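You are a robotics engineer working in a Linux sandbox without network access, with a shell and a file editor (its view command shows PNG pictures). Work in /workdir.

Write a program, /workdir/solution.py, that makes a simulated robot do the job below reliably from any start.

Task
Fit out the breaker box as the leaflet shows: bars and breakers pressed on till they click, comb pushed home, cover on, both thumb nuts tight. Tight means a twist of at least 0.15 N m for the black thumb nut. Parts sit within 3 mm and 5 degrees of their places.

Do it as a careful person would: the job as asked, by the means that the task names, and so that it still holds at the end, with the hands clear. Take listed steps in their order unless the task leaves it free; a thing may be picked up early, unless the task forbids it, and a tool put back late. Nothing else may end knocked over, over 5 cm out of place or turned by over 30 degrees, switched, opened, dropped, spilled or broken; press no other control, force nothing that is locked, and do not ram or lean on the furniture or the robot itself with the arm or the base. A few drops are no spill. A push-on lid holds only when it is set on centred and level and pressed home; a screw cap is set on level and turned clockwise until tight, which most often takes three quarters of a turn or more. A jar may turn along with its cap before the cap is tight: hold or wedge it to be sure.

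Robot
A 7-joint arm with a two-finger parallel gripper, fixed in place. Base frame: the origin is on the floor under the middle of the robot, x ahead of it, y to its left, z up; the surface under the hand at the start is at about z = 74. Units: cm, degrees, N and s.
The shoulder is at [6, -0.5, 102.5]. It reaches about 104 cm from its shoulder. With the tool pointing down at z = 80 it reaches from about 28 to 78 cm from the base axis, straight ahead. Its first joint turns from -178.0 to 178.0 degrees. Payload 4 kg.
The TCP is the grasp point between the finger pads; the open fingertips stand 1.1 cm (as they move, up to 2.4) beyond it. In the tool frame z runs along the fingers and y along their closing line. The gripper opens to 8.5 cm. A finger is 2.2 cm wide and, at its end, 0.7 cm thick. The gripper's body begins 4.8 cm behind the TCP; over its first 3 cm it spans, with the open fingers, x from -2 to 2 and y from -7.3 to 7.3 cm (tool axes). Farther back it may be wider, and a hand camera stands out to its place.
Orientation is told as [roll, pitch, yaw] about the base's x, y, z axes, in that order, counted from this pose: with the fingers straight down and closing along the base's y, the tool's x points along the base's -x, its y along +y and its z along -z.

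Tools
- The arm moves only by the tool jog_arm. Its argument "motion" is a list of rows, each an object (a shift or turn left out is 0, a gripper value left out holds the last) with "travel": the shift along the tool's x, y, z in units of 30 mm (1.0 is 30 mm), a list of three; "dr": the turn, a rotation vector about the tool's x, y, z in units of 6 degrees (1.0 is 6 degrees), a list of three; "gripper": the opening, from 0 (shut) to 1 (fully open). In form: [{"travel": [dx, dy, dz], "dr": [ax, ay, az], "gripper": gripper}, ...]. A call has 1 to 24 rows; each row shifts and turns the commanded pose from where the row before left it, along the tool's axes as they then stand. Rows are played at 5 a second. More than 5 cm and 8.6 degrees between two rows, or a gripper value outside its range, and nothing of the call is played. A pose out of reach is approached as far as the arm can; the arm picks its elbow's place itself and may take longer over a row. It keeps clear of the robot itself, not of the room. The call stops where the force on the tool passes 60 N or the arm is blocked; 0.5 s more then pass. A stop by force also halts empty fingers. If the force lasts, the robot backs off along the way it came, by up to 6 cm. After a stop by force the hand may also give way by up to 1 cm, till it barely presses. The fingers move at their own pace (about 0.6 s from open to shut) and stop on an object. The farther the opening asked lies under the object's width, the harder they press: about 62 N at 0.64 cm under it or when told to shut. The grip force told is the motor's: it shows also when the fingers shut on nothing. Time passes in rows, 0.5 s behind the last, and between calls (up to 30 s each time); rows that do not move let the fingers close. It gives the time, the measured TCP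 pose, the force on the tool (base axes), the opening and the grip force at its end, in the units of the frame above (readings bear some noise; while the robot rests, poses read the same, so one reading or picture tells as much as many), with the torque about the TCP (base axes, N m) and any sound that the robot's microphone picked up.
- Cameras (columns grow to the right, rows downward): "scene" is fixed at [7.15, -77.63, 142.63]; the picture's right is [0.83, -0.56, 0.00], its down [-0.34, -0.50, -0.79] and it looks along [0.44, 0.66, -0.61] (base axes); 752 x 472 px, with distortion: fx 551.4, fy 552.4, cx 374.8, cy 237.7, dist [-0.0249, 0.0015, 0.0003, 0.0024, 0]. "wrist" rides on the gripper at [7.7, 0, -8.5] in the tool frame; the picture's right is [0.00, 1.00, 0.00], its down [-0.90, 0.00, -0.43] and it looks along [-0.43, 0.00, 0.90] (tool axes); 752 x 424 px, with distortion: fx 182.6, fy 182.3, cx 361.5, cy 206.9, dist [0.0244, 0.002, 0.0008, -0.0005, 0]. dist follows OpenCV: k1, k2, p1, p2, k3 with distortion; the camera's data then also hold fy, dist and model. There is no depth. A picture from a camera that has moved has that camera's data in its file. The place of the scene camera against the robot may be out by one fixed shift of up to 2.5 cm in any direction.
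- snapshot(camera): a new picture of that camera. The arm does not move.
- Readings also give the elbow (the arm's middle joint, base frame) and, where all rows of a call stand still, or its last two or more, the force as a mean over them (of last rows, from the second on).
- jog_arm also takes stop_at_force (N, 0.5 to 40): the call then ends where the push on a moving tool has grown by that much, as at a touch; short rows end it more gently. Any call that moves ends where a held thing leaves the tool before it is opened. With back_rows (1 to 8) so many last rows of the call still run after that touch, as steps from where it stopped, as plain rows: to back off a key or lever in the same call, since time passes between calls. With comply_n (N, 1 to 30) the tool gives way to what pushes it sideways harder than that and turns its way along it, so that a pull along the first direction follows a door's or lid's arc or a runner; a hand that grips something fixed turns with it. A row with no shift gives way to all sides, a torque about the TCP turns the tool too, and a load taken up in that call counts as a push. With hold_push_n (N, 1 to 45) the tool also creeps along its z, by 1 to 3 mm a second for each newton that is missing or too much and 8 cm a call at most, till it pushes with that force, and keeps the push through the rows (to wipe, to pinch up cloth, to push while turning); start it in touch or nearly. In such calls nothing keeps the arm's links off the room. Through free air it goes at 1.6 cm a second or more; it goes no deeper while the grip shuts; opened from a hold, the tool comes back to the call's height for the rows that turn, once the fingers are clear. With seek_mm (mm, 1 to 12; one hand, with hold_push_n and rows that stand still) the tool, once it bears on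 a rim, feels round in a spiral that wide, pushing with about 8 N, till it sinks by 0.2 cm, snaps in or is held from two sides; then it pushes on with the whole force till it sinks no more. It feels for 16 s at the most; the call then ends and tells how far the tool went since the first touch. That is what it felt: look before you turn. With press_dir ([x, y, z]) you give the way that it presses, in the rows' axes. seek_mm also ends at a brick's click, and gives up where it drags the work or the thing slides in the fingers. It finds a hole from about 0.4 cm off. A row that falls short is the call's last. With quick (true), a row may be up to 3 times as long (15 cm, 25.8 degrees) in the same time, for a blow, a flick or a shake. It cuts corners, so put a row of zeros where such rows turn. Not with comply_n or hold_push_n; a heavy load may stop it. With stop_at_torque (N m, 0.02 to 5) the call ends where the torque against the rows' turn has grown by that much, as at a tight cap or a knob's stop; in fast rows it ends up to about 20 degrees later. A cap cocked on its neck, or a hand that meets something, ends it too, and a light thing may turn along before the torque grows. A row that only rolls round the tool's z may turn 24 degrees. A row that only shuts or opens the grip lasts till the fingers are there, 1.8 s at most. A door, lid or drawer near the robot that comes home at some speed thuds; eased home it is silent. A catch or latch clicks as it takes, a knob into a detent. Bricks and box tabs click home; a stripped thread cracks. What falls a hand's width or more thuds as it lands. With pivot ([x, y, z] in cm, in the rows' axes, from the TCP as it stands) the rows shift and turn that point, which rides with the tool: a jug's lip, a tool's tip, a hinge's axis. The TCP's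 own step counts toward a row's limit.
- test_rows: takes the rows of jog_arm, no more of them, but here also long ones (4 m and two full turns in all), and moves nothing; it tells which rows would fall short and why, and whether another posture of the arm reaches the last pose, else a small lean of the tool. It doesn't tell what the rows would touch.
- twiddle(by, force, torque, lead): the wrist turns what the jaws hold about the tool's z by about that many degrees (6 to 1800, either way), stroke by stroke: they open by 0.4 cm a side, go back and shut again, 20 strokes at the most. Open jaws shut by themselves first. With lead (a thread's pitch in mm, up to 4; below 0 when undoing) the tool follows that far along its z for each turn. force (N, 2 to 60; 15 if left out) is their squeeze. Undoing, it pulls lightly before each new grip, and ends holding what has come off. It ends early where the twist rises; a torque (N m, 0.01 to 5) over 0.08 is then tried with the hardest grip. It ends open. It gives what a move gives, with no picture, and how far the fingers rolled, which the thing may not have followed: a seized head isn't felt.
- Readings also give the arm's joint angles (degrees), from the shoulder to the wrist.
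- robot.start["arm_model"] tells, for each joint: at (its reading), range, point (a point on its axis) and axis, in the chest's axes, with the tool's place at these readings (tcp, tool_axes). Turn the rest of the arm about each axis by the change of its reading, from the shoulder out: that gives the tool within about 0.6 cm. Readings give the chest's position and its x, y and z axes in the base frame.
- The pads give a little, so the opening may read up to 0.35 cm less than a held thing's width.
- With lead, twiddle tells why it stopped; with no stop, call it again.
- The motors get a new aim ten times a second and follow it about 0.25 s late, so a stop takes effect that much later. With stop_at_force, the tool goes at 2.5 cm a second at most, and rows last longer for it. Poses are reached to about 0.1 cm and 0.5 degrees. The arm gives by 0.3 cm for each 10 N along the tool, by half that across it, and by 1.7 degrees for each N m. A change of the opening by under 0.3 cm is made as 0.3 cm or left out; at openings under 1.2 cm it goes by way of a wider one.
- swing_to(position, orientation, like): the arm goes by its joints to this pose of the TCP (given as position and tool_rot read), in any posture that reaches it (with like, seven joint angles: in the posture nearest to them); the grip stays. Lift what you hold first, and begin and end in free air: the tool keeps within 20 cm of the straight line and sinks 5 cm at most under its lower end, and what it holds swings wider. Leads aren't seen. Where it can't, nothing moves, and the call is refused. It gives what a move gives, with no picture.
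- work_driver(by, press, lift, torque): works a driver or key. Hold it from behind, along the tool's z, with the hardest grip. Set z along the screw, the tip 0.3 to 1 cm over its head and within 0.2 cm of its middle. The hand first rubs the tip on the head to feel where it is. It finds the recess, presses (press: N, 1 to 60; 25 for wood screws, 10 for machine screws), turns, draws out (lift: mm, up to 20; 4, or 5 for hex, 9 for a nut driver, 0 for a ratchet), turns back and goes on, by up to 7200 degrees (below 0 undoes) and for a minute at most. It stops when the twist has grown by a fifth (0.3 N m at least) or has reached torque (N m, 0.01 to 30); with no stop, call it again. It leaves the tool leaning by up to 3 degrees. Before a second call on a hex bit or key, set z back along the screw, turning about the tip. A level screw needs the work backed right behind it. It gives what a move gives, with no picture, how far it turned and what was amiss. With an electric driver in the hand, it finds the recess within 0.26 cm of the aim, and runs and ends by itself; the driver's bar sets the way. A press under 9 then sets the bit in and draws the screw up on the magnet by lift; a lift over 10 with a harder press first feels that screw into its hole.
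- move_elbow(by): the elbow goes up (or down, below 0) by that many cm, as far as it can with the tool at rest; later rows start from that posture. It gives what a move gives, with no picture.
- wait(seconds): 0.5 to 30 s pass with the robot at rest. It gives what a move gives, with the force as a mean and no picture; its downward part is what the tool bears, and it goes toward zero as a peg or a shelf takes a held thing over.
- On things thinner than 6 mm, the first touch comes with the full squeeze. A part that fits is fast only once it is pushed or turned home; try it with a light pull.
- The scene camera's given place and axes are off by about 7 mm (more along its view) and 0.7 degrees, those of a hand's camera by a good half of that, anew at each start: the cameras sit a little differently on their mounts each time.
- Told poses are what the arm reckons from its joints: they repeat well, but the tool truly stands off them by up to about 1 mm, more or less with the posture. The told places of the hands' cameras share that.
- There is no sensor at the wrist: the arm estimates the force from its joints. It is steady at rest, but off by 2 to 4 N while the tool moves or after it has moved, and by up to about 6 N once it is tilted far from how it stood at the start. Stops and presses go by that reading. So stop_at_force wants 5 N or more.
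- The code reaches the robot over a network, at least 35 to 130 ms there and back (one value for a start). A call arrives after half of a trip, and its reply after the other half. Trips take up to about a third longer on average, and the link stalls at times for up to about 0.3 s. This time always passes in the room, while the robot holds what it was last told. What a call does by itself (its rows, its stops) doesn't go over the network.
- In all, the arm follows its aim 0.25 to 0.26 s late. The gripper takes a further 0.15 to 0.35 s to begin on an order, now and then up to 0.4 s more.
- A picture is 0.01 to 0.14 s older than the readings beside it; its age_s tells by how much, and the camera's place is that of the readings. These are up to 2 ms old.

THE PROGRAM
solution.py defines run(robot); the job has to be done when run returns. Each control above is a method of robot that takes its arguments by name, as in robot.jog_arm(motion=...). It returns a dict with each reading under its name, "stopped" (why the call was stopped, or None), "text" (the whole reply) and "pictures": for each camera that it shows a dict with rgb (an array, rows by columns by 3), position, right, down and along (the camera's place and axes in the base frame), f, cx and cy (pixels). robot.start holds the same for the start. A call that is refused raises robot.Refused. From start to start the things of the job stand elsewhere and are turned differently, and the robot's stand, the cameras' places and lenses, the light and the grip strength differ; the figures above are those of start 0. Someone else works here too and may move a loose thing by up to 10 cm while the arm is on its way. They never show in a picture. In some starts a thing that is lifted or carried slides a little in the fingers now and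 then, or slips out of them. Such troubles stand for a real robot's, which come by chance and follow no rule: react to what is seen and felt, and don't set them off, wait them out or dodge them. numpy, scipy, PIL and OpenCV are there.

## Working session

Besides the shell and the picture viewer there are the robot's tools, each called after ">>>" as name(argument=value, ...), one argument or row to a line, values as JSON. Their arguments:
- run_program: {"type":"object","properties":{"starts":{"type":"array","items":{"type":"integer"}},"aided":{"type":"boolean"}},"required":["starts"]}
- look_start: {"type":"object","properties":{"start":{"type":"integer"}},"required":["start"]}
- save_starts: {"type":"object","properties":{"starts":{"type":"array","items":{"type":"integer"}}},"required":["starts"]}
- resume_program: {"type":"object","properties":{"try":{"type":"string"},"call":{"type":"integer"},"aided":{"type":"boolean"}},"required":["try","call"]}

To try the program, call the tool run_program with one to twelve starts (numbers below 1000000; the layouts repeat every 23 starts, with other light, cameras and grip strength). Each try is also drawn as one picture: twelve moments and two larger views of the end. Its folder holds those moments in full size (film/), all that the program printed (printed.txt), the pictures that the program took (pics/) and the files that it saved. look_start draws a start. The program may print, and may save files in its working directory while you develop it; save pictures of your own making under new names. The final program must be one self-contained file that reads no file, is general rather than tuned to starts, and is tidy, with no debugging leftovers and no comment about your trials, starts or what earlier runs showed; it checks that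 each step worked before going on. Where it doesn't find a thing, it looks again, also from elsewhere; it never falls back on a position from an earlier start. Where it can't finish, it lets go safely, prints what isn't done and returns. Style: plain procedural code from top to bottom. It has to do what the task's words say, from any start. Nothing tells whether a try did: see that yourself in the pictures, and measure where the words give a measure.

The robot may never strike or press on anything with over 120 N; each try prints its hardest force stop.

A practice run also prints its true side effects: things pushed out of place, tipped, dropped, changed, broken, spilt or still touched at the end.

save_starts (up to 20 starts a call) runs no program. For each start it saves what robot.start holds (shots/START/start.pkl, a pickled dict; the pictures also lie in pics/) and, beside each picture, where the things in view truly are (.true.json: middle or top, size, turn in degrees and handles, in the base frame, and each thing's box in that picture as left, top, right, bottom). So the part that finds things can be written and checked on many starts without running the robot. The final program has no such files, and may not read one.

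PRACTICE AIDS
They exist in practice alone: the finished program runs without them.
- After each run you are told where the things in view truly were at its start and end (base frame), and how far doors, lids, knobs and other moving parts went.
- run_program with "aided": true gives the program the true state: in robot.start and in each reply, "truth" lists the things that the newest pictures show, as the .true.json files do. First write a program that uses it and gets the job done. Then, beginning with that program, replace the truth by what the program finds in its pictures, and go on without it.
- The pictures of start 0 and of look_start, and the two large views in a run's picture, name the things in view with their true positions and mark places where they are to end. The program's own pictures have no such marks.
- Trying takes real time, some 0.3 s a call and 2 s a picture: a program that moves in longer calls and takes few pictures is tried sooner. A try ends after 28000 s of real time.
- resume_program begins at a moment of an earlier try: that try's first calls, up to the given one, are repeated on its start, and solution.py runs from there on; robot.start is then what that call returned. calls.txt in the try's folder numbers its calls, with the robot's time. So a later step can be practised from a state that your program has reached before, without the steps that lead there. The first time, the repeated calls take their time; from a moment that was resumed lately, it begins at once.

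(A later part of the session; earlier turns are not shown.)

```bash
cd /workdir; cat src/10_geom.py src/30_vision.py; cat gfit.py; cat g3.py; cat tab.py
```

```text
"""Fits out the breaker box as its leaflet shows.

Lengths are in cm, angles in degrees; a pose is a 4 x 4 matrix. Things are found by fitting
models made of blocks and cylinders to the pictures of the hand camera.
"""
import cv2
import numpy as np
from scipy.spatial.transform import Rotation

X, Y, Z = np.eye(3)


# ---------------------------------------------------------------- poses

def turn(axis, degrees):
    return Rotation.from_rotvec(np.radians(degrees) * np.asarray(axis, float)).as_matrix()


def frame(position=(0, 0, 0), rotation=np.eye(3)):
    pose = np.eye(4)
    pose[:3, :3], pose[:3, 3] = rotation, position
    return pose


def inverse(pose):
    return frame(-pose[:3, :3].T @ pose[:3, 3], pose[:3, :3].T)


def apply(pose, points):
    return np.asarray(points, float) @ pose[:3, :3].T + pose[:3, 3]


def shifted(pose, by):
    return frame(pose[:3, 3] + by, pose[:3, :3])


def nudge(six):
    """The pose of a shift and a rotation vector in degrees."""
    return frame(six[:3], Rotation.from_rotvec(six[3:], degrees=True).as_matrix())


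def twist(rotation):
    return Rotation.from_matrix(rotation).as_rotvec(degrees=True)


def apart(a, b):
    """Distance and angle between two poses."""
    return np.linalg.norm(a[:3, 3] - b[:3, 3]), np.linalg.norm(twist(a[:3, :3].T @ b[:3, :3]))


def heading(vector):
    return np.degrees(np.arctan2(vector[1], vector[0]))


def wrap(degrees):
    return (degrees + 180) % 360 - 180


def unit(vectors):
    return vectors / np.maximum(np.linalg.norm(vectors, axis=-1, keepdims=True), 1e-9)


# ---------------------------------------------------------------- pictures and model fitting

def project(view, points, mount=None):
    """Pixels of points in the base frame."""
    local = apply(inverse(view['told'] @ (world['mount'] if mount is None else mount)), points)
    depth = np.maximum(local[..., 2], 0.5)
    x, y = np.clip(local[..., 0] / depth, -4, 4), np.clip(local[..., 1] / depth, -4, 4)
    fx, fy, cx, cy, k1, k2, p1, p2 = view['lens']
    r2 = x * x + y * y
    gain = 1 + k1 * r2 + k2 * r2 * r2
    return np.stack([(x * gain + 2 * p1 * x * y + p2 * (r2 + 2 * x * x)) * fx + cx,
                     (y * gain + p1 * (r2 + 2 * y * y) + 2 * p2 * x * y) * fy + cy], -1)


def eye(view):
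    return (view['told'] @ world['mount'])[:3, 3]


def sample(image, pixels):
    """Values of an image at pixels of any shape; zero outside."""
    flat = pixels.reshape(-1, 2).astype(np.float32)
    grid = np.pad(flat, ((0, 1024 - len(flat) % 1024), (0, 0))).reshape(-1, 1024, 2)
    values = cv2.remap(image, grid, None, cv2.INTER_LINEAR)
    return values.reshape((-1,) + image.shape[2:])[:len(flat)].reshape(pixels.shape[:-1] + image.shape[2:])


def cast(origin, rays, bodies):
    """What the rays meet first: distance in ray lengths, body, paint and the face's normal."""
    depth = np.full(len(rays), np.inf)
    owner = np.full(len(rays), -1)
    paint = np.full(len(rays), TABLE)
    normal = np.tile(Z, (len(rays), 1))
    length = np.linalg.norm(rays, axis=1)
    for index, (solids, pose) in enumerate(bodies):
        low, high = solids[:, 0:6:2], solids[:, 1:6:2]
        middle = apply(pose, (low.min(0) + high.max(0)) / 2) - origin
        radius = np.linalg.norm(high.max(0) - low.min(0)) / 2
        near = np.flatnonzero(middle @ middle - (rays @ middle / length) ** 2 < radius ** 2)
        if not len(near):
            continue
        start = apply(inverse(pose), origin)
        way = (rays[near] @ pose[:3, :3] + 1e-9)[:, None]
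        a, b = (low - start) / way, (high - start) / way
        enter, leave = np.minimum(a, b), np.maximum(a, b)
        for k in np.flatnonzero(solids[:, 7]):
            off, flat = start[:2] - (low[k, :2] + high[k, :2]) / 2, way[:, 0, :2]
            square, dot = (flat ** 2).sum(1), flat @ off
            root = dot ** 2 - square * (off @ off - ((high[k, 0] - low[k, 0]) / 2) ** 2)
            half = np.where(root > 0, np.sqrt(np.abs(root)), -1e6)
            enter[:, k, :2], leave[:, k, :2] = ((-dot - half) / square)[:, None], ((-dot + half) / square)[:, None]
        hit = enter.max(2)
        hit = np.where((hit < leave.min(2)) & (hit > 0), hit, np.inf)
        first = hit.argmin(1)
        won = np.flatnonzero(hit[np.arange(len(near)), first] < depth[near])
        rows, first = near[won], first[won]
        depth[rows], owner[rows], paint[rows] = hit[won, first], index, solids[first, 6]
        normal[rows] = pose[:3, :3].T[enter[won, first].argmax(1)]
    normal *= -np.sign((normal * rays).sum(1, keepdims=True))
    return depth, owner, paint, normal


def outline(solids, viewpoint, spacing):
    """Points along the edges of the solids, with the edges' directions and their solids' numbers."""
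    points, ways, numbers = [], [], []
    for number, solid in enumerate(solids):
        low, high = solid[0:6:2], solid[1:6:2]
        levels = (low[2], high[2]) if high[2] - low[2] > 0.05 else (high[2],)
        lines = []
        if solid[7]:
            middle, radius = (low + high) / 2 * [1, 1, 0], (high[0] - low[0]) / 2
            angles = np.linspace(0, 2 * np.pi, max(8, int(2 * np.pi * radius / spacing)), endpoint=False)
            ring = np.stack([np.cos(angles), np.sin(angles), 0 * angles], 1)
            for z in levels:
                points.append(middle + radius * ring + z * Z)
                ways.append(np.cross(Z, ring))
                numbers += [number] * len(ring)
            toward = (viewpoint - middle) * [1, 1, 0]
            if np.linalg.norm(toward) > 1.5 * radius:
                spread = np.degrees(np.arccos(radius / np.linalg.norm(toward)))
                lines = [(middle + turn(Z, s) @ unit(toward) * radius + low[2] * Z, 2) for s in (spread, -spread)]
        else:
            lines += [((low[0], y, z), 0) for y in (low[1], high[1]) for z in levels]
            lines += [((x, low[1], z), 1) for x in (low[0], high[0]) for z in levels]
            lines += [((x, y, low[2]), 2) for x in (low[0], high[0]) for y in (low[1], high[1])]
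        for start, axis in lines:
            size = high[axis] - low[axis]
            if size > 0.3:
                count = max(1, int(size / spacing))
                points.append(start + np.outer((np.arange(count) + 0.5) * size / count, np.eye(3)[axis]))
                ways.append(np.tile(np.eye(3)[axis], (count, 1)))
                numbers += [number] * count
    return np.vstack(points), np.vstack(ways), np.array(numbers)


def expected_edges(view, solids, pose, others):
    """The edges of a body that a picture should show, each with the contrast it should have."""
    origin = eye(view)
    spacing = max(0.2, np.linalg.norm(origin - pose[:3, 3]) / 55)
    local, ways, numbers = outline(solids, apply(inverse(pose), origin), spacing)
    points, ways = apply(pose, local), ways @ pose[:3, :3].T
    pixels = project(view, points)
    along = project(view, points + 0.01 * ways) - pixels
    keep = (sample(view['free'], pixels) > 0.99) & (np.linalg.norm(along, axis=1) * spacing > 0.008)
    local, points, ways, pixels, along, numbers = (a[keep] for a in (local, points, ways, pixels, along, numbers))
    across = unit(along)[:, ::-1] * [1, -1]
    side = unit(np.cross(ways, points - origin))
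    rate = ((project(view, points + 0.01 * side) - pixels) * across).sum(1) * 100
    offsets = np.array([-1.8, -0.05, 0.05, 1.8])[:, None, None] * (side / rate[:, None])
    rays = points - origin + offsets
    depth, owner, paint, normal = cast(origin, rays.reshape(-1, 3), [(solids, pose)] + others)
    depth, owner, paint, normal = depth.reshape(4, -1), owner.reshape(4, -1), paint.reshape(4, -1), normal.reshape(4, -1, 3)
    shade = PAINTS[paint] * (0.75 + 0.25 * normal[..., 2:])
    alike = [(paint[i] == paint[i + 1]) & ((normal[i] * normal[i + 1]).sum(1) > 0.9) for i in range(3)]
    seen = (np.abs(np.minimum(depth[1], depth[2]) - 1) < 0.004) & ((owner[1] == 0) | (owner[2] == 0))
    step = np.maximum(depth[1], depth[2]) > 1.03
    keep = seen & (~alike[1] | step) & alike[0] & alike[2]
    return {'local': local[keep], 'pixels': pixels[keep], 'across': across[keep], 'numbers': numbers[keep],
            'contrast': (shade[2] - shade[1])[keep], 'same': (paint[1] == paint[2])[keep]}


def find_edges(view, edges, reach):
    """How far across each expected edge the picture has one, and how strong that is."""
    offsets = np.arange(-reach - 1.5, reach + 1.6, 0.5)
    across = edges['across']
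    line = edges['pixels'][:, None] + offsets[None, :, None] * across[:, None]
    along = (across[:, ::-1] * [1, -1])[:, None]
    profile = sum(sample(view['image'], line + k * along) for k in (-1, 0, 1)) / 3
    slope = (profile[:, 4:] - profile[:, :-4]) * 0.5 + (profile[:, 3:-1] - profile[:, 1:-3])
    offsets = offsets[2:-2]
    signed = (slope * unit(edges['contrast'])[:, None]).sum(2)
    sure = (np.linalg.norm(edges['contrast'], axis=1) > 0.6) & ~edges['same']
    response = np.where(sure[:, None], signed, np.linalg.norm(slope, axis=2))
    left, middle, right = response[:, :-2], response[:, 1:-1], response[:, 2:]
    peaks = np.where((middle >= left) & (middle > right), middle, 0)
    best = (np.sqrt(np.maximum(peaks, 0)) * np.exp(-0.5 * (offsets[1:-1] / reach) ** 2)).argmax(1)
    rows = np.arange(len(best))
    left, middle, right = left[rows, best], middle[rows, best], right[rows, best]
    fine = np.clip(0.25 * (right - left) / np.maximum(2 * middle - left - right, 1e-6), -0.25, 0.25)
    return offsets[1:-1][best] + fine, np.maximum(peaks[rows, best], 0)

import pickle,sys
exec(open('src/10_geom.py').read())
names='TABLE BLACK GREY WHITE RED CREAM BLUE GREEN ORANGE BRASS STEEL SHELL'.split()
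for i,n in enumerate(names): globals()[n]=i
PAINTS=np.array([[1,1,1],[.12,.1,.1],[.55,.48,.5],[1.5,1.4,1.35],[1.4,.1,.1],[1.5,1.25,.7],[.15,.45,1.2],[.25,.85,.15],[1.5,.6,.05],[1,.6,.1],[1.1,1,.85],[1,.95,.9]])
world={'mount':nudge(np.array([-.0156,.0899,.1558,-.376,-.273,.285]))}
exec(open('src/30_vision.py').read())
from scipy.optimize import least_squares
def mkview(s):
    R=np.column_stack([s['right'],s['down'],s['along']]); u,_,vt=np.linalg.svd(R)
    free=np.zeros((424,752),np.float32); free[4:236,4:-4]=1
    return dict(told=frame(s['position'],u@vt),lens=(s['f'],s['fy'],s['cx'],s['cy'],*s['dist'][:4]),image=s['rgb'].astype(np.float32)/130,free=free,rgb=s['rgb'])
def B(x0,x1,y0,y1,z0,z1,p,r=0): return [x0,x1,y0,y1,z0,z1,p,r]
def C(x,y,r,z0,z1,p): return B(x-r,x+r,y-r,y+r,z0,z1,p,1)
def gfit(views,model,par,poses,fixmount=True,iters=(4,3,2,2,1.5,1.5),sig=.3,pre=np.eye(4),others=[]):
    keys=list(par); n=len(keys)
    x0=np.r_[[par[k] for k in keys],poses,np.zeros(6),np.zeros(3*len(views))]; x=x0.copy(); m0=world['mount'].copy()
    prior=np.r_[[sig]*n,1,1,.03,5,[1e-4]*6 if fixmount else [.4]*3+[.5]*3,[.02]*(3*len(views))]
    def un(x): return np.array(model(dict(zip(keys,x[:n]))),float),frame(x[n:n+3],turn(Z,x[n+3]))@pre,m0@nudge(x[n+4:n+10])
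    for reach in iters:
        so,po,world['mount']=un(x); obs=[]
        for i,v in enumerate(views):
            e=expected_edges(v,so,shifted(po,x[n+10+3*i:n+13+3*i]),others)
            if len(e['local'])==0: continue
            off,st=find_edges(v,e,reach); lo,hi=so[e['numbers'],0:6:2],so[e['numbers'],1:6:2]
            obs.append((i,v,e,(e['local']-lo)/(hi-lo),e['pixels']+off[:,None]*e['across'],np.clip(st/.4,0,1)*(st>.07)))
        def f(x):
            so,po,m=un(x); r=[]
            for i,v,e,fr,uv,w in obs:
                lo,hi=so[e['numbers'],0:6:2],so[e['numbers'],1:6:2]
                r.append(((project(v,apply(po,lo+fr*(hi-lo))+x[n+10+3*i:n+13+3*i],m)-uv)*e['across']).sum(1)*w/.5)
            return np.concatenate(r+[(x-x0)/prior])
        r=least_squares(f,x,loss='cauchy',f_scale=reach/2.5,x_scale=prior,max_nfev=15); x=r.x
    sd=np.sqrt(np.diag(np.linalg.pinv(r.jac.T@r.jac)))
    print(' '.join(f'{k}={x[i]:.3f}'+('?' if sd[i]>.04 else '') for i,k in enumerate(keys)));print('pose',x[n:n+4].round(3),'rms',np.median(abs(r.fun)).round(2))
    so,po,world['mount']=un(x)
    if not fixmount: print('mount',world['mount'][:3,3].round(4).tolist(),twist(world['mount'][:3,:3]).round(3).tolist(),'view offs',x[n+10:].reshape(-1,3).std(0).round(3))
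    return so,po
def draw(v,so,po,s=3,others=[]):
    e=expected_edges(v,so,po,others); lo=np.maximum(e['pixels'].min(0).astype(int)-8,0); hi=e['pixels'].max(0).astype(int)+8
    im=cv2.resize(np.ascontiguousarray(v['rgb'][lo[1]:hi[1],lo[0]:hi[0],::-1]),None,fx=s,fy=s,interpolation=cv2.INTER_CUBIC)
    im=cv2.LUT(im,(255*(np.arange(256)/255)**0.7).astype(np.uint8))
    for p in e['pixels']: cv2.circle(im,tuple(np.round((p-lo+.5)*s-.5).astype(int)),1,(255,0,255),-1)
    return im
S=pickle.load(open('runs/005_start0/shots.pkl','rb')); V=[mkview(s) for s in S]
from gfit import *
from c0 import grid
import xlib
world['mount']=nudge(np.array([-.087,.127,.144,-.30,.03,.15]))
S8=pickle.load(open('runs/008_start0/shots.pkl','rb'));S9=pickle.load(open('runs/009_start0/shots.pkl','rb'))
ss=[S8[-1]]+S9[:4]; V=[mkview(s) for s in ss]
src=open('g2.py').read(); exec(src[src.index('def brk'):src.index('par=dict(w=1.78')])
src=open('g1.py').read(); exec(src[src.index('def base'):src.index('par=dict')])
bp=dict(w=1.78,n=1.8,nz=.6,sy=3.1,sh=4.5,s0=1.6,s1=2.05,n0=-2.25,n1=2.25,top=6.4,pw=1.58,p0=-1.7,p1=.1,lw=1.42,l0=-1.5,l1=-.7,lz=7.1)
fix=dict(W=11,D=8,sp=2.2,sx=0,ry=0,rz=1.5,fl=.8,rb=.8,t=.3,rl=8.2,rw=1.75,sl=.7,sw=.23,f0=-3.96,f1=7.6,fy=-4.13,bx=-4.5,gx=3.5,so=3.1,si=2.85,sy=6.3,sd=1.05,sz=1.3,lz=1.6,px=9.7,py=6.4,pr=.6,tr=.33)
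def full(p):
    s=base({**fix,**p})
    for k,x,pa,lv in(('xr',-5.4,RED,BLACK),('xy',-1.8,CREAM,BLUE),('xw',.9,WHITE,BLACK),('xg',2.7,GREY,BLACK),('xh',4.5,GREY,BLACK),('xb',6.3,BLACK,WHITE)):
        q=dict(bp)
        if x>0:q.update(w=.88,pw=.68,lw=.55)
        b=np.array(brk(pa,lv)(q)); b[:,0:2]+=p[k]; b[:,2:4]+=p['by']; b[:,4:6]+=p['bz']; s+=b.tolist()
    return s+[B(p['cx']-5.5,p['cx']+5.5,p['cy']-.6,p['cy']+.6,p['fz'],p['cz'],ORANGE)]
par=dict(h=2,fz=2.1,pz=5.5,tz=7.55,xr=-5.4,xy=-1.8,xw=.9,xg=2.7,xh=4.5,xb=6.3,by=0,bz=.8,cx=1.8,cy=-4.7,cz=3.7)
so,po=gfit(V,full,par,[58.9,-17.9,74,-93]); ims=[draw(V[0],so,po,3),draw(V[4],so,po,3)]
# fingers
for s in (S9[1],S9[2],S9[6],pickle.load(open('runs/006_start0/shots.pkl','rb'))[3]):
    v=mkview(s); v['free'][:]=1; w=s['r_grip_width']
    T=frame(s['r_position'],xlib.rpy(*s['r_tool_rot'])); t=xlib.tip(w)
    f=np.array([B(-1.1,1.1,k*(w/2+.35)-.35,k*(w/2+.35)+.35,t-3.75,t,BLACK) for k in(-1,1)]); ims.append(draw(v,f,T,3.5))
grid([ims[0],ims[1]]+ims[2:],2)
import json,pickle,sys
for s in range(23):
    d=pickle.load(open(f'shots/{s}/start.pkl','rb'))
    T={}
    for c in('scene','wrist'):
        for t in json.load(open(f'shots/{s}/pics/000_{c}.true.json'))['things']:
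            T[(t['name'],tuple(t['centre']))]=t
    print('==',s,d['position'],d['tool_rot'],d['pictures']['scene']['position'],round(d['pictures']['scene']['f']),d['pictures']['scene']['rgb'].shape,round(d['pictures']['wrist']['f']),d['pictures']['wrist']['rgb'].shape, 'sh',d['arm_model']['point'][1],d['chest position'])
    print('   '+' | '.join(f"{t['name'].replace('breaker box ','').replace(' breaker','').replace('black thumb ','')[:7]} {t['centre'][0]:.0f},{t['centre'][1]:.0f},{t['centre'][2]:.1f} y{t['yaw']:.0f}"+(f" t{t['tilt']}" if t['tilt'] else '') for t in T.values()))
```

View /workdir/start0/pics/000_scene.png

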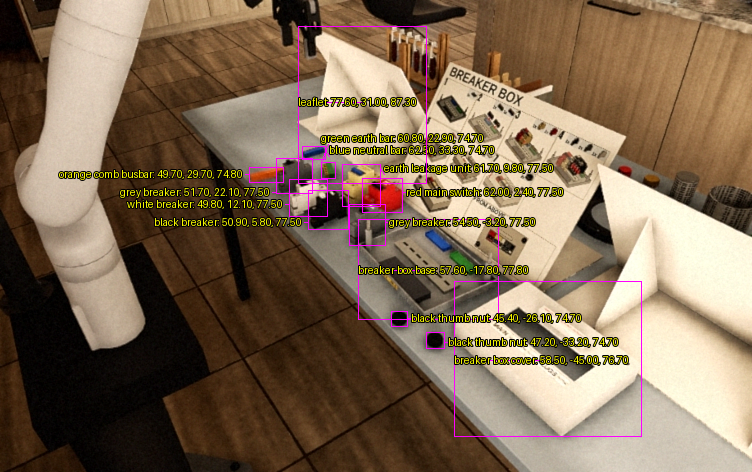

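```bash
cd /workdir; ls runs runs/004_start0 runs/004_start0/pics runs/008_start0; cat runs/008_start0/printed.txt | cut -c1-400 | tail -60; tail -45 runs/008_start0/calls.txt | cut -c1-200; python tab.py | cut -c1-420
```

```text
runs:
002_start1
004_start0
005_start0
006_start0
007_start0
008_start0
009_start0
010_start0

runs/004_start0:
calls.txt
film
film.png
pics
printed.txt
shots.pkl
solution.py

runs/004_start0/pics:
000_scene.json
000_scene.png
000_wrist.json
000_wrist.png
002_wrist.json
002_wrist.png
005_wrist.json
005_wrist.png
007_wrist.json
007_wrist.png
009_wrist.json
009_wrist.png
012_wrist.json
012_wrist.png
014_wrist.json
014_wrist.png
016_wrist.json
016_wrist.png
018_wrist.json
018_wrist.png
021_wrist.json
021_wrist.png
023_wrist.json
023_wrist.png
025_wrist.json
025_wrist.png
028_wrist.json
028_wrist.png
030_wrist.json
030_wrist.png
032_wrist.json
032_wrist.png

runs/008_start0:
calls.txt
film
film.png
pics
printed.txt
shots.pkl
solution.py
  see comb [49.7, 29.7, 74.8] -12.0 0
grip t 317.0 p [49.55, 29.33, 77.25] r [-0.1, -0.1, 167.5] F [-0.7, 0.6, -0.1] g 1.29 61.9 q [47.4, 48.6, 23.1, 90.0, -24.2, 46.3, -27.0] stop None [] {}
go t 324.9 p [51.52, -19.24, 79.72] r [0.0, -0.1, 86.0] F [-3.1, 0.2, 0.7] g 1.29 62.1 q [3.1, 48.2, 43.6, 96.5, -40.6, 52.4, -37.1] stop stopped in row 1: the force on the tool changed by as much as was asked; the commanded pose now lies on the row's line, as far along as the tool got [] {}
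down [51.52, -19.24, 79.72] [0.0, -0.1, 86.0] F [-3.1, 0.2, 0.7] T [-0.05, 0.07, 0.12] w 1.29 62.1 stopped in row 1: the force on the tool changed by as much as was asked; the commanded pose now lies on the row's line, as far along as the tool got {'stopped in row 1': "the force on the tool changed by as much as was asked; the commanded pose now lies on the row's line, as far along as the tool got
grip t 326.0 p [51.47, -19.24, 79.77] r [0.1, -0.2, 86.0] F [-5.9, 1.0, 0.7] g 1.75 0.0 q [3.1, 48.2, 43.7, 96.4, -40.5, 52.7, -37.2] stop None [] {}
open [51.47, -19.24, 79.77] [0.1, -0.2, 86.0] F [-5.9, 1.0, 0.7] T [-0.27, -0.09, 0.12] w 1.75 0.0  
  truth [('breaker box base', [57.6, -17.8, 77.8], -94.0, 0), ('orange comb busbar', [51.8, -19.3, 76.8], -94.0, 0)]
[ 1.71 -7.47  4.72] [50.02, -18.97, 78.72] [0.1, -0.1, 176.3] F [-1.9, 0.2, -0.9] T [-0.09, -0.21, 0.19] w 4.03 0.1  
[ 1.77 -6.83  4.73] [50.66, -19.07, 78.73] [0.1, -0.1, 176.3] F [-0.9, 1.0, 0.2] T [-0.29, -0.04, 0.16] w 4.03 0.0  
[ 1.76 -6.59  4.73] [50.9, -19.08, 78.73] [0.1, -0.1, 176.3] F [-1.1, 1.5, -0.7] T [-0.34, -0.09, 0.14] w 4.03 0.1  
[ 1.74 -6.46  4.72] [51.03, -19.07, 78.72] [0.1, -0.1, 176.3] F [-1.4, 0.4, -1.2] T [-0.19, -0.2, 0.16] w 4.03 0.1  
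[ 1.74 -6.38  4.74] [51.11, -19.07, 78.74] [0.0, -0.2, 176.3] F [-3.4, 0.9, 0.1] T [-0.22, -0.07, 0.12] w 4.09 0.6  
[ 1.74 -6.37  4.75] [51.12, -19.07, 78.75] [0.0, -0.5, 176.3] F [-6.2, 0.9, 0.9] T [-0.22, -0.04, 0.13] w 4.09 0.0  
[ 1.75 -6.36  4.75] [51.13, -19.08, 78.75] [0.0, -0.7, 176.3] F [-9.8, 1.5, 2.3] T [-0.18, 0.03, 0.14] w 4.09 0.4  
[ 1.75 -6.35  4.75] [51.14, -19.08, 78.75] [0.0, -1.0, 176.3] F [-13.9, 2.4, 3.6] T [-0.19, 0.09, 0.14] w 4.09 0.5  
[ 1.74 -6.34  4.76] [51.15, -19.08, 78.76] [-0.1, -1.2, 176.3] F [-16.2, 2.1, 4.6] T [-0.19, 0.1, 0.16] w 4.09 0.3  
[ 1.74 -6.33  4.76] [51.16, -19.08, 78.76] [-0.1, -1.4, 176.2] F [-19.5, 2.9, 5.9] T [-0.26, 0.16, 0.17] w 4.09 0.8  
[ 1.76 -6.32  4.76] [51.16, -19.1, 78.76] [-0.1, -1.7, 176.2] F [-23.1, 3.3, 7.4] T [-0.2, 0.15, 0.19] w 4.09 1.0  
[ 1.76 -6.31  4.76] [51.17, -19.1, 78.76] [-0.1, -1.8, 176.2] F [-25.4, 3.1, 8.5] T [-0.23, 0.18, 0.22] w 4.09 0.6  
[ 1.8  -5.94  4.73] [51.54, -19.16, 78.73] [-0.2, -1.7, 176.4] F [-23.9, 2.6, 9.0] T [-0.08, -0.06, 0.27] w 4.09 0.9  
[ 1.84 -5.9   4.72] [51.58, -19.2, 78.72] [-0.2, -1.8, 176.4] F [-26.6, 3.2, 10.1] T [-0.11, -0.07, 0.3] w 4.09 1.2  
[ 1.83 -4.99  4.7 ] [52.49, -19.26, 78.7] [-0.1, -1.0, 176.6] F [-13.1, 1.5, 4.2] T [-0.19, 0.07, 0.31] w 4.09 0.2  
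[ 1.83 -4.99  4.7 ] [52.49, -19.26, 78.7] [-0.2, -1.2, 176.6] F [-15.9, 2.7, 5.5] T [-0.24, 0.09, 0.34] w 4.09 0.3  
  truth [('breaker box base', [59.0, -17.9, 77.8], -93.0, 0), ('orange comb busbar', [54.6, -19.5, 76.8], -93.0, 0)]
  truth [('breaker box base', [59.0, -17.9, 77.8], -93.0, 0), ('orange comb busbar', [54.6, -19.5, 76.8], -93.0, 0), ('breaker box cover', [58.5, -45.0, 76.7], -90.0, 0), ('white breaker', [58.9, -18.7, 78.3], -93.0, 0), ('grey breaker', [58.8, -20.5, 78.3], -93.0, 0), ('grey breaker', [58.7, -22.3, 78.3], -93.0, 0), ('black breaker', [58.6, -24.3, 78.3], -93.0, 0)]
319 307.7 s jog_arm
320 308.7 s jog_arm
321 308.8 s snapshot
322 308.8 s snapshot
323 310.2 s jog_arm
324 313.4 s jog_arm
325 313.4 s snapshot
326 314.8 s jog_arm
327 314.9 s snapshot
328 315.6 s jog_arm
329 317.0 s jog_arm
330 318.9 s jog_arm
331 319.0 s snapshot
332 322.5 s jog_arm
333 323.7 s jog_arm
334 323.8 s snapshot
335 324.9 s jog_arm
336 326.0 s jog_arm
337 327.8 s jog_arm
338 327.8 s snapshot
339 327.9 s snapshot
340 330.9 s jog_arm
341 331.8 s jog_arm
342 331.9 s snapshot
343 333.1 s jog_arm
344 334.2 s jog_arm
345 335.4 s jog_arm
346 336.6 s jog_arm
347 337.7 s jog_arm
348 338.9 s jog_arm
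349 340.1 s jog_arm
350 341.2 s jog_arm
351 342.4 s jog_arm
352 343.6 s jog_arm
353 344.7 s jog_arm
354 345.9 s jog_arm
355 347.1 s jog_arm
356 348.2 s jog_arm
357 349.4 s jog_arm
358 350.6 s jog_arm
359 350.6 s snapshot
360 351.5 s jog_arm
361 352.8 s jog_arm
362 352.9 s snapshot
363 353.2 s snapshot
== 0 [52.98, 16.5, 107.27] [0.0, 0.0, 0.1] [  7.15 -77.63 142.63] 551 (472, 752, 3) 183 (424, 752, 3) sh [5.98, -0.54, 0.0] [-0.01, -0.01, 102.47]
   base 58,-18,77.8 y-94 | orange  50,30,74.8 y-12 | cover 58,-45,76.7 y-90 | red mai 62,2,77.5 y-86 | earth l 62,10,77.5 y-82 | white 50,12,77.5 y-96 | grey 54,-3,77.5 y-84 | grey 52,22,77.5 y-92 | black 51,6,77.5 y-90 | blue ne 62,33,74.7 y179 t90 | green e 61,23,74.7 y-112 t90 | nut 45,-26,74.7 y73 | nut 47,-33,74.7 y113 | leaflet 78,31,87.3 y90
== 1 [33.49, -31.53, 104.7] [0.0, -0.1, 0.0] [  5.27  51.13 148.9 ] 613 (472, 752, 3) 183 (424, 752, 3) sh [5.6, -0.35, 0.0] [-0.0, -0.01, 102.48]
   base 68,-9,77.8 y-90 | orange  75,29,74.8 y-93 | cover 65,-46,76.7 y100 | red mai 72,9,77.5 y-94 | earth l 74,15,77.5 y-90 | white 61,17,77.5 y-93 | grey 60,8,77.5 y-80 | grey 63,24,77.5 y-118 | black 62,13,77.5 y-89 | blue ne 56,-1,74.7 y68 t90 | green e 69,36,74.7 y-147 t90 | nut 56,-11,74.7 y175 | nut 68,-25,74.7 y18
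== 2 [48.05, -25.39, 100.08] [0.0, 0.0, 0.0] [ -8.    58.88 152.69] 613 (472, 752, 3) 183 (424, 752, 3) sh [5.87, -0.52, 0.0] [-0.01, -0.02, 102.49]
   base 54,1,77.8 y-90 | orange  58,36,74.8 y-86 | cover 51,-39,76.7 y-86 | red mai 57,17,77.5 y-88 | earth l 57,25,77.5 y-85 | white 45,30,77.5 y-91 | grey 46,17,77.5 y-93 | grey 47,34,77.5 y-72 | black 46,23,77.5 y-89 | blue ne 46,44,74.7 y-108 t90 | green e 55,49,74.7 y16 t90 | nut 44,-16,74.7 y40 | nut 39,-0,74.7 y177 | leaflet 73,-44,87.3 y90 | leaflet 72,1,87.3 y-90
== 3 [40.5, 32.44, 102.03] [0.0, 0.0, 0.0] [  2.   -86.92 180.3 ] 613 (472, 752, 3) 183 (424, 752, 3) sh [6.33, -0.43, 0.0] [0.0, -0.01, 102.48]
   base 63,-10,77.8 y-91 | orange  67,39,74.8 y-106 | cover 62,-42,76.7 y-92 | red mai 68,9,77.5 y-76 | earth l 68,23,75.8 y-117 t90 | white 56,20,77.5 y-90 | grey 57,6,77.5 y-77 | grey 54,28,77.5 y-88 | black 56,12,77.5 y-100 | blue ne 60,35,74.7 y81 t90 | green e 57,44,74.7 y98 t90 | nut 51,-5,74.7 y37 | nut 68,-28,74.7 y-87
== 4 [44.19, -12.77, 107.05] [0.0, 0.0, 0.1] [ 14.55  57.19 145.52] 550 (472, 752, 3) 183 (424, 752, 3) sh [6.0, -0.54, 0.0] [-0.02, -0.01, 102.48]
   base 67,-8,77.8 y-89 | orange  72,30,74.8 y90 | cover 66,-46,76.7 y81 | red mai 72,9,77.5 y-98 | earth l 72,15,77.5 y-86 | white 60,18,77.5 y-78 | grey 60,7,77.5 y-84 | grey 61,24,77.5 y-83 | black 62,12,77.5 y-95 | blue ne 58,38,74.7 y-161 t90 | green e 64,34,75.1 y-100 | nut 64,-28,74.7 y-118 | nut 70,-27,74.7 y-118
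== 5 [24.11, 39.12, 102.08] [-0.2, 0.0, 0.1] [ 17.53 -57.47 143.84] 538 (472, 752, 3) 183 (424, 752, 3) sh [6.49, -0.23, 0.0] [0.01, 0.01, 102.46]
   base 64,6,77.8 y-90 | orange  67,50,74.8 y-93 | cover 59,-19,76.7 y-90 | red mai 65,24,75.8 y165 t90 | earth l 67,32,75.8 y60 t90 | white 57,34,77.5 y-73 | grey 57,21,77.5 y-102 | grey 65,41,77.5 y-67 | black 57,26,77.5 y-83 | blue ne 55,42,74.7 y60 t90 | green e 60,53,74.7 y-60 t90 | nut 52,5,74.7 y166 | nut 52,14,74.7 y3
== 6 [41.73, 10.1, 106.92] [0.0, 0.0, 0.0] [ 23.67  74.01 141.34] 507 (472, 752, 3) 183 (424, 752, 3) sh [5.67, -0.43, 0.0] [-0.0, 0.01, 102.46]
   base 57,0,77.8 y-87 | orange  63,33,74.8 y-85 | cover 58,-30,76.7 y-90 | red mai 63,18,77.5 y-100 | earth l 62,24,77.5 y-89 | white 49,30,77.5 y-87 | grey 51,18,77.5 y-80 | grey 54,36,77.5 y-102 | black 52,22,77.5 y-90 | blue ne 46,24,74.7 y-91 t90 | green e 50,43,74.7 y30 t90 | nut 45,-7,74.7 y-18 | nut 47,-21,74.7 y28 | leaflet 78,0,87.3 y-89
== 7 [51.96, -15.75, 101.74] [0.0, 0.1, 0.1] [-11.01  84.12 173.21] 613 (472, 752, 3) 183 (424, 752, 3) sh [6.06, -0.53, 0.0] [-0.0, 0.0, 102.51]
   base 60,1,77.8 y81 | orange  68,34,74.8 y-97 | cover 64,-30,76.7 y-90 | red mai 68,18,77.5 y-87 | earth l 68,25,77.5 y-90 | white 55,28,77.5 y-83 | grey 57,18,77.5 y-75 | grey 59,34,77.5 y-71 | black 56,24,77.5 y-81 | blue ne 62,51,74.7 y114 t90 | green e 61,41,74.7 y167 t90 | nut 51,-15,74.7 y-114 | nut 68,-16,74.7 y-85 | leaflet 82,1,87.3 y-90
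== 8 [28.67, 38.5, 100.93] [0.0, 0.0, 0.0] [ 13.32 -49.91 160.1 ] 532 (472, 752, 3) 183 (424, 752, 3) sh [6.46, -0.28, 0.0] [-0.01, 0.0, 102.48]
   base 68,1,77.8 y-90 | orange  62,50,74.8 y-93 | cover 66,-34,76.7 y-95 | red mai 72,18,77.5 y-95 | earth l 72,26,77.5 y-95 | white 60,27,77.5 y-102 | grey 60,18,77.5 y-82 | grey 61,36,77.5 y-76 | black 60,22,77.5 y-93 | blue ne 56,46,74.7 y-122 t90 | green e 70,40,74.7 y-10 t90 | nut 57,10,74.7 y165 | nut 71,-16,74.7 y109
== 9 [34.0, 31.01, 104.62] [0.1, 0.0, 0.0] [ -8.45 -98.51 155.7 ] 613 (472, 752, 3) 183 (424, 752, 3) sh [6.39, -0.37, 0.0] [-0.0, 0.02, 102.48]
   base 64,-9,77.8 y-90 | orange  66,34,74.8 y127 | cover 61,-40,76.7 y-95 | red mai 67,9,77.5 y-87 | earth l 67,15,77.5 y-91 | white 54,17,77.5 y-95 | grey 57,8,77.5 y-104 | grey 56,25,77.5 y-94 | black 57,12,77.5 y-90 | blue ne 62,45,74.7 y-178 t90 | green e 55,32,74.7 y-148 t90 | nut 51,1,74.7 y103 | nut 53,-24,74.7 y86
== 10 [39.71, 23.15, 110.07] [0.0, 0.0, 0.0] [ 20.51 -69.6  161.94] 437 (472, 752, 3) 183 (424, 752, 3) sh [6.14, -0.52, 0.0] [-0.02, 0.0, 102.48]
   base 58,-14,77.8 y-90 | orange  62,24,74.8 y-90 | cover 55,-47,76.7 y-78 | red mai 62,1,77.5 y-99 | earth l 61,11,75.8 y-124 t90 | white 51,14,77.5 y-89 | grey 52,2,77.5 y-88 | grey 52,18,77.5 y-94 | black 49,10,77.5 y-86 | blue ne 49,24,74.7 y37 t90 | green e 55,31,74.7 y44 t90 | nut 46,-20,74.7 y-61 | nut 47,-15,74.7 y-172
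== 11 [45.36, -14.07, 108.82] [0.0, 0.0, 0.0] [-16.32 -76.66 155.93] 613 (472, 752, 3) 183 (424, 752, 3) sh [6.02, -0.54, 0.0] [0.01, -0.0, 102.48]
   base 68,0,77.8 y-90 | orange  71,40,74.8 y96 | cover 68,-30,76.7 y-90 | red mai 72,17,75.8 y-130 t90 | earth l 72,28,75.8 y134 t90 | white 62,27,77.5 y-80 | grey 62,17,77.5 y-99 | grey 60,35,77.5 y-100 | black 62,22,77.5 y-90 | blue ne 59,48,74.7 y113 t90 | green e 65,44,75.1 y-83 | nut 57,-24,74.7 y-2 | nut 56,-4,74.7 y-167
== 12 [45.86, 2.99, 105.07] [0.0, 0.0, 0.1] [ 17.21  70.46 156.24] 499 (472, 752, 3) 183 (424, 752, 3) sh [5.66, -0.42, 0.0] [-0.01, -0.01, 102.48]
   base 57,-0,77.8 y-90 | orange  52,43,74.8 y1 | cover 56,-34,76.7 y-92 | red mai 62,17,77.5 y-87 | earth l 62,24,77.5 y-88 | white 53,29,77.5 y-85 | grey 51,15,77.5 y-106 | grey 54,35,77.5 y-86 | black 50,20,77.5 y-83 | blue ne 54,54,74.7 y-176 t90 | green e 63,47,74.7 y-73 t90 | nut 46,4,74.7 y53 | nut 53,-19,74.7 y69 | leaflet 79,2,87.3 y-91
== 13 [45.89, 2.02, 103.3] [0.0, 0.0, 0.1] [  3.62  68.97 141.92] 596 (472, 752, 3) 183 (424, 752, 3) sh [5.65, -0.41, 0.0] [-0.01, -0.01, 102.49]
   base 64,-4,77.8 y-90 | orange  68,43,74.8 y-113 | cover 60,-36,76.7 y-87 | red mai 67,11,77.5 y-92 | earth l 68,21,75.8 y-18 t90 | white 55,22,77.5 y-85 | grey 57,12,77.5 y-70 | grey 63,29,77.5 y-84 | black 57,18,77.5 y-87 | blue ne 54,27,74.7 y174 t90 | green e 53,44,74.7 y125 t90 | nut 68,-21,74.7 y-96 | nut 51,-4,74.7 y-52 | leaflet 82,-4,87.3 y-90
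== 14 [42.6, -17.22, 109.62] [0.0, 0.0, -0.1] [  1.41  99.79 162.48] 613 (472, 752, 3) 183 (424, 752, 3) sh [6.0, -0.54, 0.0] [-0.0, 0.01, 102.46]
   base 68,-4,77.8 y-90 | orange  72,30,74.8 y84 | cover 68,-35,76.7 y-90 | red mai 72,15,77.5 y-97 | earth l 69,46,75.8 y179 t90 | white 64,24,77.5 y-78 | grey 62,14,77.5 y-94 | grey 62,28,77.5 y-90 | black 61,18,77.5 y-88 | blue ne 57,5,74.7 y37 t90 | green e 66,35,74.7 y-52 t90 | nut 57,-32,74.7 y-109 | nut 56,-16,74.7 y-35
== 15 [30.48, 34.43, 109.96] [0.0, 0.0, 0.0] [ -0.36 -70.26 153.11] 524 (472, 752, 3) 183 (424, 752, 3) sh [6.47, -0.27, 0.0] [0.0, 0.01, 102.47]
   base 62,-8,77.8 y-88 | orange  60,28,74.8 y-2 | cover 61,-51,76.7 y-92 | red mai 68,7,77.5 y-92 | earth l 67,16,77.5 y-79 | white 57,17,77.5 y-88 | grey 58,8,77.5 y-103 | grey 61,22,77.5 y-88 | black 56,13,77.5 y-93 | blue ne 57,37,74.7 y63 t90 | green e 67,40,74.7 y-3 t90 | nut 67,-26,74.7 y-67 | nut 50,-6,74.7 y77
== 16 [51.2, -18.24, 104.88] [0.0, 0.0, 0.0] [ -9.61  69.96 171.69] 613 (472, 752, 3) 183 (424, 752, 3) sh [5.99, -0.54, 0.0] [-0.02, -0.01, 102.47]
   base 68,-9,77.8 y-90 | orange  72,28,74.8 y104 | cover 66,-40,76.7 y-78 | red mai 72,12,77.5 y-92 | earth l 63,36,75.8 y-149 t90 | white 66,19,77.5 y-89 | grey 67,6,77.5 y-90 | grey 62,24,77.5 y-90 | black 60,10,77.5 y-96 | blue ne 68,41,74.7 y16 t90 | green e 58,17,74.7 y-97 t90 | nut 61,-24,74.7 y116 | nut 71,-24,74.7 y124 | leaflet 87,-9,87.3 y-90
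== 17 [45.7, -29.45, 102.84] [0.0, 0.0, 0.0] [ 19.77  77.11 144.22] 524 (472, 752, 3) 183 (424, 752, 3) sh [5.8, -0.5, 0.0] [-0.02, -0.01, 102.48]
   base 58,-6,77.8 y-90 | orange  63,36,74.8 y-105 | cover 58,-35,76.7 y-90 | red mai 53,46,75.8 y84 t90 | earth l 61,17,75.8 y140 t90 | white 52,22,77.5 y-77 | grey 51,12,77.5 y-73 | grey 54,30,77.5 y-103 | black 50,17,77.5 y-84 | blue ne 47,36,74.7 y-100 t90 | green e 53,36,75.1 y-117 | nut 47,-27,74.7 y-25 | nut 47,-14,74.7 y180 | leaflet 78,-49,87.3 y90 | leaflet 77,-4,87.3 y-90
== 18 [43.7, 13.45, 99.79] [0.0, -0.1, -0.1] [ 16.34  65.39 162.55] 502 (472, 752, 3) 183 (424, 752, 3) sh [5.85, -0.52, 0.0] [-0.01, 0.0, 102.48]
   base 58,1,77.8 y-90 | orange  64,42,74.8 y-82 | cover 56,-38,76.7 y-90 | red mai 62,17,77.5 y-84 | earth l 62,23,77.5 y-99 | white 56,29,77.5 y-95 | grey 51,16,77.5 y-76 | grey 53,33,77.5 y-91 | black 51,24,77.5 y-96 | blue ne 53,54,74.7 y82 t90 | green e 55,38,74.7 y145 t90 | nut 52,-19,74.7 y-32 | nut 47,7,74.7 y130 | leaflet 77,1,87.3 y-90
== 19 [37.33, 26.84, 107.72] [0.0, 0.0, 0.0] [  3.29 -71.12 147.38] 517 (472, 752, 3) 183 (424, 752, 3) sh [6.29, -0.45, 0.0] [0.01, -0.01, 102.48]
   base 54,-10,77.8 y95 | orange  64,28,74.8 y-86 | cover 55,-43,76.7 y-82 | red mai 62,7,77.5 y-77 | earth l 62,14,77.5 y-86 | white 52,18,77.5 y-90 | grey 50,9,77.5 y-87 | grey 56,23,77.5 y-90 | black 52,14,77.5 y-88 | blue ne 48,26,74.7 y-88 t90 | green e 59,36,74.7 y-103 t90 | nut 50,-28,74.7 y-81 | nut 64,-25,74.7 y-145
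== 20 [37.77, 26.25, 101.09] [0.0, 0.0, 0.0] [ 30.68 -66.65 161.72] 429 (472, 752, 3) 183 (424, 752, 3) sh [6.26, -0.47, 0.0] [-0.0, -0.01, 102.48]
   base 74,-14,77.8 y-90 | orange  66,25,74.8 y7 | cover 71,-47,76.7 y95 | red mai 77,2,77.5 y-93 | earth l 77,11,77.5 y-116 | white 66,13,77.5 y-101 | grey 67,2,77.5 y-95 | grey 65,18,77.5 y-75 | black 65,6,77.5 y-95 | blue ne 67,33,74.7 y100 t90 | green e 74,22,74.7 y95 t90 | nut 70,-30,74.7 y101 | nut 62,-28,74.7 y97
== 21 [45.36, 9.96, 110.02] [0.0, 0.0, 0.0] [ 33.14 -68.55 143.78] 533 (472, 752, 3) 183 (424, 752, 3) sh [5.73, -0.46, 0.0] [0.0, -0.02, 102.48]
   base 68,6,77.8 y-90 | orange  74,44,74.8 y-89 | cover 66,-26,76.7 y-91 | red mai 72,24,77.5 y-87 | earth l 72,30,77.5 y-93 | white 62,33,77.5 y-81 | grey 61,23,77.5 y-85 | grey 65,40,77.5 y-69 | black 62,28,77.5 y-98 | blue ne 57,49,74.7 y-108 t90 | green e 73,56,74.7 y1 t90 | nut 57,-11,74.7 y159 | nut 56,10,74.7 y-142
== 22 [44.51, 31.14, 103.56] [0.0, 0.0, 0.0] [  2.69 -62.43 152.85] 584 (472, 752, 3) 183 (424, 752, 3) sh [6.31, -0.44, 0.0] [-0.0, -0.0, 102.49]
   base 58,-9,77.8 y-90 | orange  53,44,74.8 y-43 | cover 58,-40,76.7 y-90 | red mai 62,9,77.5 y-79 | earth l 61,22,75.8 y126 t90 | white 51,20,77.5 y-85 | grey 51,8,77.5 y-97 | grey 50,24,77.5 y-95 | black 52,13,77.5 y-89 | blue ne 49,30,74.7 y160 t90 | green e 64,33,74.7 y95 t90 | nut 44,-9,74.7 y60 | nut 55,-26,74.7 y-25 | leaflet 78,36,87.3 y90
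```

```bash
cd /workdir; cat mont.py; python - <<'E'
import pickle
S=pickle.load(open('runs/004_start0/shots.pkl','rb'))
for i,s in enumerate(S): print(i,s['tag'],s['r_position'],s['r_tool_rot'])
E
cat runs/010_start0/printed.txt | cut -c1-330; python mont.py 004_start0 4 0.5 0 1 2 3 4 5 6 7 8 9 10 11 12 13
```

```text
import pickle,cv2,numpy as np,sys
# mont.py run cols scale idx[:x0,y0,x1,y1] ...
S=pickle.load(open(f'runs/{sys.argv[1]}/shots.pkl','rb'))
cols=int(sys.argv[2]);s=float(sys.argv[3]);ims=[];box=(0,0,752,424)
for a in sys.argv[4:]:
    if ':' in a: a,b=a.split(':'); box=[int(v) for v in b.split(',')]
    im=S[int(a)]['rgb'][box[1]:box[3],box[0]:box[2],::-1]
    im=cv2.LUT(np.ascontiguousarray(im),(255*(np.arange(256)/255)**0.7).astype(np.uint8))
    im=cv2.resize(im,None,fx=s,fy=s,interpolation=cv2.INTER_CUBIC); cv2.putText(im,a,(3,16),0,.6,(255,0,255),2); ims.append(im)
h=max(i.shape[0] for i in ims);w=max(i.shape[1] for i in ims)
ims=[np.pad(i,((0,h-i.shape[0]),(0,w-i.shape[1]),(0,0))) for i in ims]
while len(ims)%cols: ims.append(ims[0]*0)
cv2.imwrite('v/a.png',np.vstack([np.hstack(ims[i:i+cols]) for i in range(0,len(ims),cols)]))
0  [49.98, -15.02, 107.97] [-0.2, 0.0, 179.9]
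1 leaf [69.55, -3.99, 100.51] [0.2, 35.1, -179.8]
2 leaf [69.43, -13.88, 100.51] [0.2, 35.1, -179.7]
3 leaf [69.54, -23.98, 100.48] [-0.2, 34.7, -179.9]
4 leaf [69.4, -33.15, 100.48] [0.1, 34.8, 179.7]
5 leaf [63.56, -4.0, 91.53] [0.2, 35.2, -179.9]
6 leaf [63.48, -13.91, 91.47] [-0.1, 35.1, -179.8]
7 leaf [63.47, -24.08, 91.43] [-0.1, 35.0, 179.9]
8 leaf [63.55, -32.89, 91.51] [-0.2, 35.0, 179.8]
9 leaf [58.54, -4.14, 87.95] [0.0, 35.1, 179.8]
10 leaf [58.39, -13.95, 87.99] [0.4, 34.8, -179.8]
11 leaf [58.57, -23.99, 87.97] [-0.3, 35.1, -180.0]
12 leaf [58.52, -33.06, 87.99] [-0.2, 35.1, -180.0]
grip t 356.4 p [52.0, 0.04, 89.89] r [0.0, -0.3, -140.1] F [-1.6, 0.2, -1.6] g 0.0 41.6 q [8.4, 29.4, 12.3, 96.7, -7.0, 54.9, 46.4] stop None [] {}
go t 359.5 p [52.0, 2.04, 76.35] r [0.0, -0.3, -140.1] F [-2.1, 0.6, 2.8] g 0.0 41.6 q [9.1, 42.9, 10.0, 103.4, -11.6, 34.9, 47.7] stop stopped in row 7: the force on the tool changed by as much as was asked; the commanded pose now lies on the row's line, as far along as the tool got [] {}
touch 0 2.42 [52.0, 2.04, 76.35] [0.0, -0.3, -140.1] F [-2.1, 0.6, 2.8] T [-0.13, -0.31, 0.08] w 0.0 41.6 stopped in row 7: the force on the tool changed by as much as was asked; the commanded pose now lies on the row's line, as far along as the tool got {'stopped in row 7': "the force on the tool changed by as much as was asked
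grip t 361.5 p [52.03, 1.95, 80.0] r [0.1, -0.2, -140.1] F [-1.2, 0.5, -0.3] g 1.4 0.2 q [9.6, 38.8, 10.9, 102.5, -10.3, 39.9, 46.8] stop None [] {}
go t 364.4 p [51.97, 1.97, 76.39] r [0.0, -0.2, -140.1] F [-0.6, 0.6, 1.6] g 1.4 0.1 q [8.8, 42.8, 9.5, 103.6, -11.1, 34.7, 47.4] stop stopped in row 8: the force on the tool changed by as much as was asked; the commanded pose now lies on the row's line, as far along as the tool got [] {}
touch 1.4 2.45 [51.97, 1.97, 76.39] [0.0, -0.2, -140.1] F [-0.6, 0.6, 1.6] T [-0.16, -0.12, 0.11] w 1.4 0.1 stopped in row 8: the force on the tool changed by as much as was asked; the commanded pose now lies on the row's line, as far along as the tool got {'stopped in row 8': "the force on the tool changed by as much as was ask
grip t 366.3 p [52.03, 2.04, 80.0] r [0.2, -0.2, -140.1] F [1.2, -0.5, 0.0] g 4.48 0.1 q [9.5, 38.7, 10.4, 102.6, -9.8, 39.6, 46.2] stop None [] {}
go t 368.9 p [52.01, 1.96, 76.14] r [0.1, -0.2, -140.1] F [0.0, -0.8, 1.8] g 4.48 0.1 q [8.4, 43.0, 9.0, 103.7, -10.6, 34.2, 47.0] stop stopped in row 7: the force on the tool changed by as much as was asked; the commanded pose now lies on the row's line, as far along as the tool got [] {}
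touch 4.5 2.20 [52.01, 1.96, 76.14] [0.1, -0.2, -140.1] F [0.0, -0.8, 1.8] T [-0.01, -0.06, 0.14] w 4.48 0.1 stopped in row 7: the force on the tool changed by as much as was asked; the commanded pose now lies on the row's line, as far along as the tool got {'stopped in row 7': "the force on the tool changed by as much as was as
grip t 371.2 p [51.97, 2.04, 79.97] r [0.2, -0.1, -140.0] F [-1.0, 1.0, -0.9] g 8.47 0.1 q [9.1, 38.6, 9.9, 102.8, -9.4, 39.3, 45.9] stop None [] {}
go t 374.3 p [51.98, 1.99, 75.07] r [0.0, 0.0, -140.0] F [-1.0, -0.3, 1.2] g 8.47 0.2 q [7.6, 44.2, 8.0, 103.9, -10.4, 32.6, 47.0] stop stopped in row 9: the force on the tool changed by as much as was asked; the commanded pose now lies on the row's line, as far along as the tool got [] {}
touch 8.5 1.12 [51.98, 1.99, 75.07] [0.0, 0.0, -140.0] F [-1.0, -0.3, 1.2] T [-0.16, -0.11, 0.02] w 8.47 0.2 stopped in row 9: the force on the tool changed by as much as was asked; the commanded pose now lies on the row's line, as far along as the tool got {'stopped in row 9': "the force on the tool changed by as much as was as
span 8.433443482120275 [0.         2.76494211 5.51570025]
a [57.36, -19.66, 80.24] [16.7, 0.0, -93.1] F [0.1, 0.9, 1.5] T [-0.15, -0.02, 0.08] w 8.47 0.1  
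b [56.99, -19.55, 80.05] [17.2, -0.3, -93.2] F [1.5, -0.7, 0.7] T [-0.03, -0.04, 0.1] w 8.47 0.7  
c [57.28, -19.52, 79.09] [17.2, 0.3, -93.6] F [1.8, 1.0, 3.3] T [-0.2, -0.15, 0.2] w 8.5 2.4  
grip t 383.9 p [57.32, -19.57, 79.13] r [16.8, -0.1, -93.5] F [1.7, 0.7, 3.8] g 8.4 12.7 q [-27.6, 41.6, -5.1, 102.2, -6.9, 20.6, 117.0] stop None [] {}
w [57.32, -19.57, 79.13] [16.8, -0.1, -93.5] F [1.7, 0.7, 3.8] T [-0.08, -0.07, 0.22] w 8.4 12.7  
grip t 389.4 p [57.31, -19.57, 79.25] r [15.8, 0.1, -93.4] F [-0.2, 1.1, 7.8] g 8.33 25.8 q [-27.2, 41.7, -4.6, 101.0, -6.7, 22.7, 116.6] stop None [] {}
w [57.31, -19.57, 79.25] [15.8, 0.1, -93.4] F [-0.2, 1.1, 7.8] T [-0.12, 0.0, 0.28] w 8.33 25.8  
grip t 395.0 p [57.29, -19.55, 79.35] r [15.2, -0.2, -93.4] F [-0.3, -0.2, 10.8] g 8.29 56.2 q [-26.3, 41.6, -3.7, 100.5, -6.5, 23.7, 116.1] stop None [] {}
w [57.29, -19.55, 79.35] [15.2, -0.2, -93.4] F [-0.3, -0.2, 10.8] T [0.26, 0.32, -0.03] w 8.29 56.2  {'heard': 'pop'}
grip t 396.8 p [57.28, -19.59, 79.47] r [13.7, -0.3, -93.4] F [-0.9, 0.0, 0.2] g 8.5 0.6 q [-25.3, 41.8, -2.7, 98.9, -5.9, 26.4, 115.2] stop None [] {}
  truth [('breaker box base', [59.0, -17.9, 77.8], -93.0, 0), ('orange comb busbar', [54.4, -19.5, 76.8], -93.0, 0)]Traceback (most recent call last):
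  File "/workdir/mont.py", line 7, in <module>
    im=S[int(a)]['rgb'][box[1]:box[3],box[0]:box[2],::-1]
       ~^^^^^^^^
IndexError: list index out of range
```

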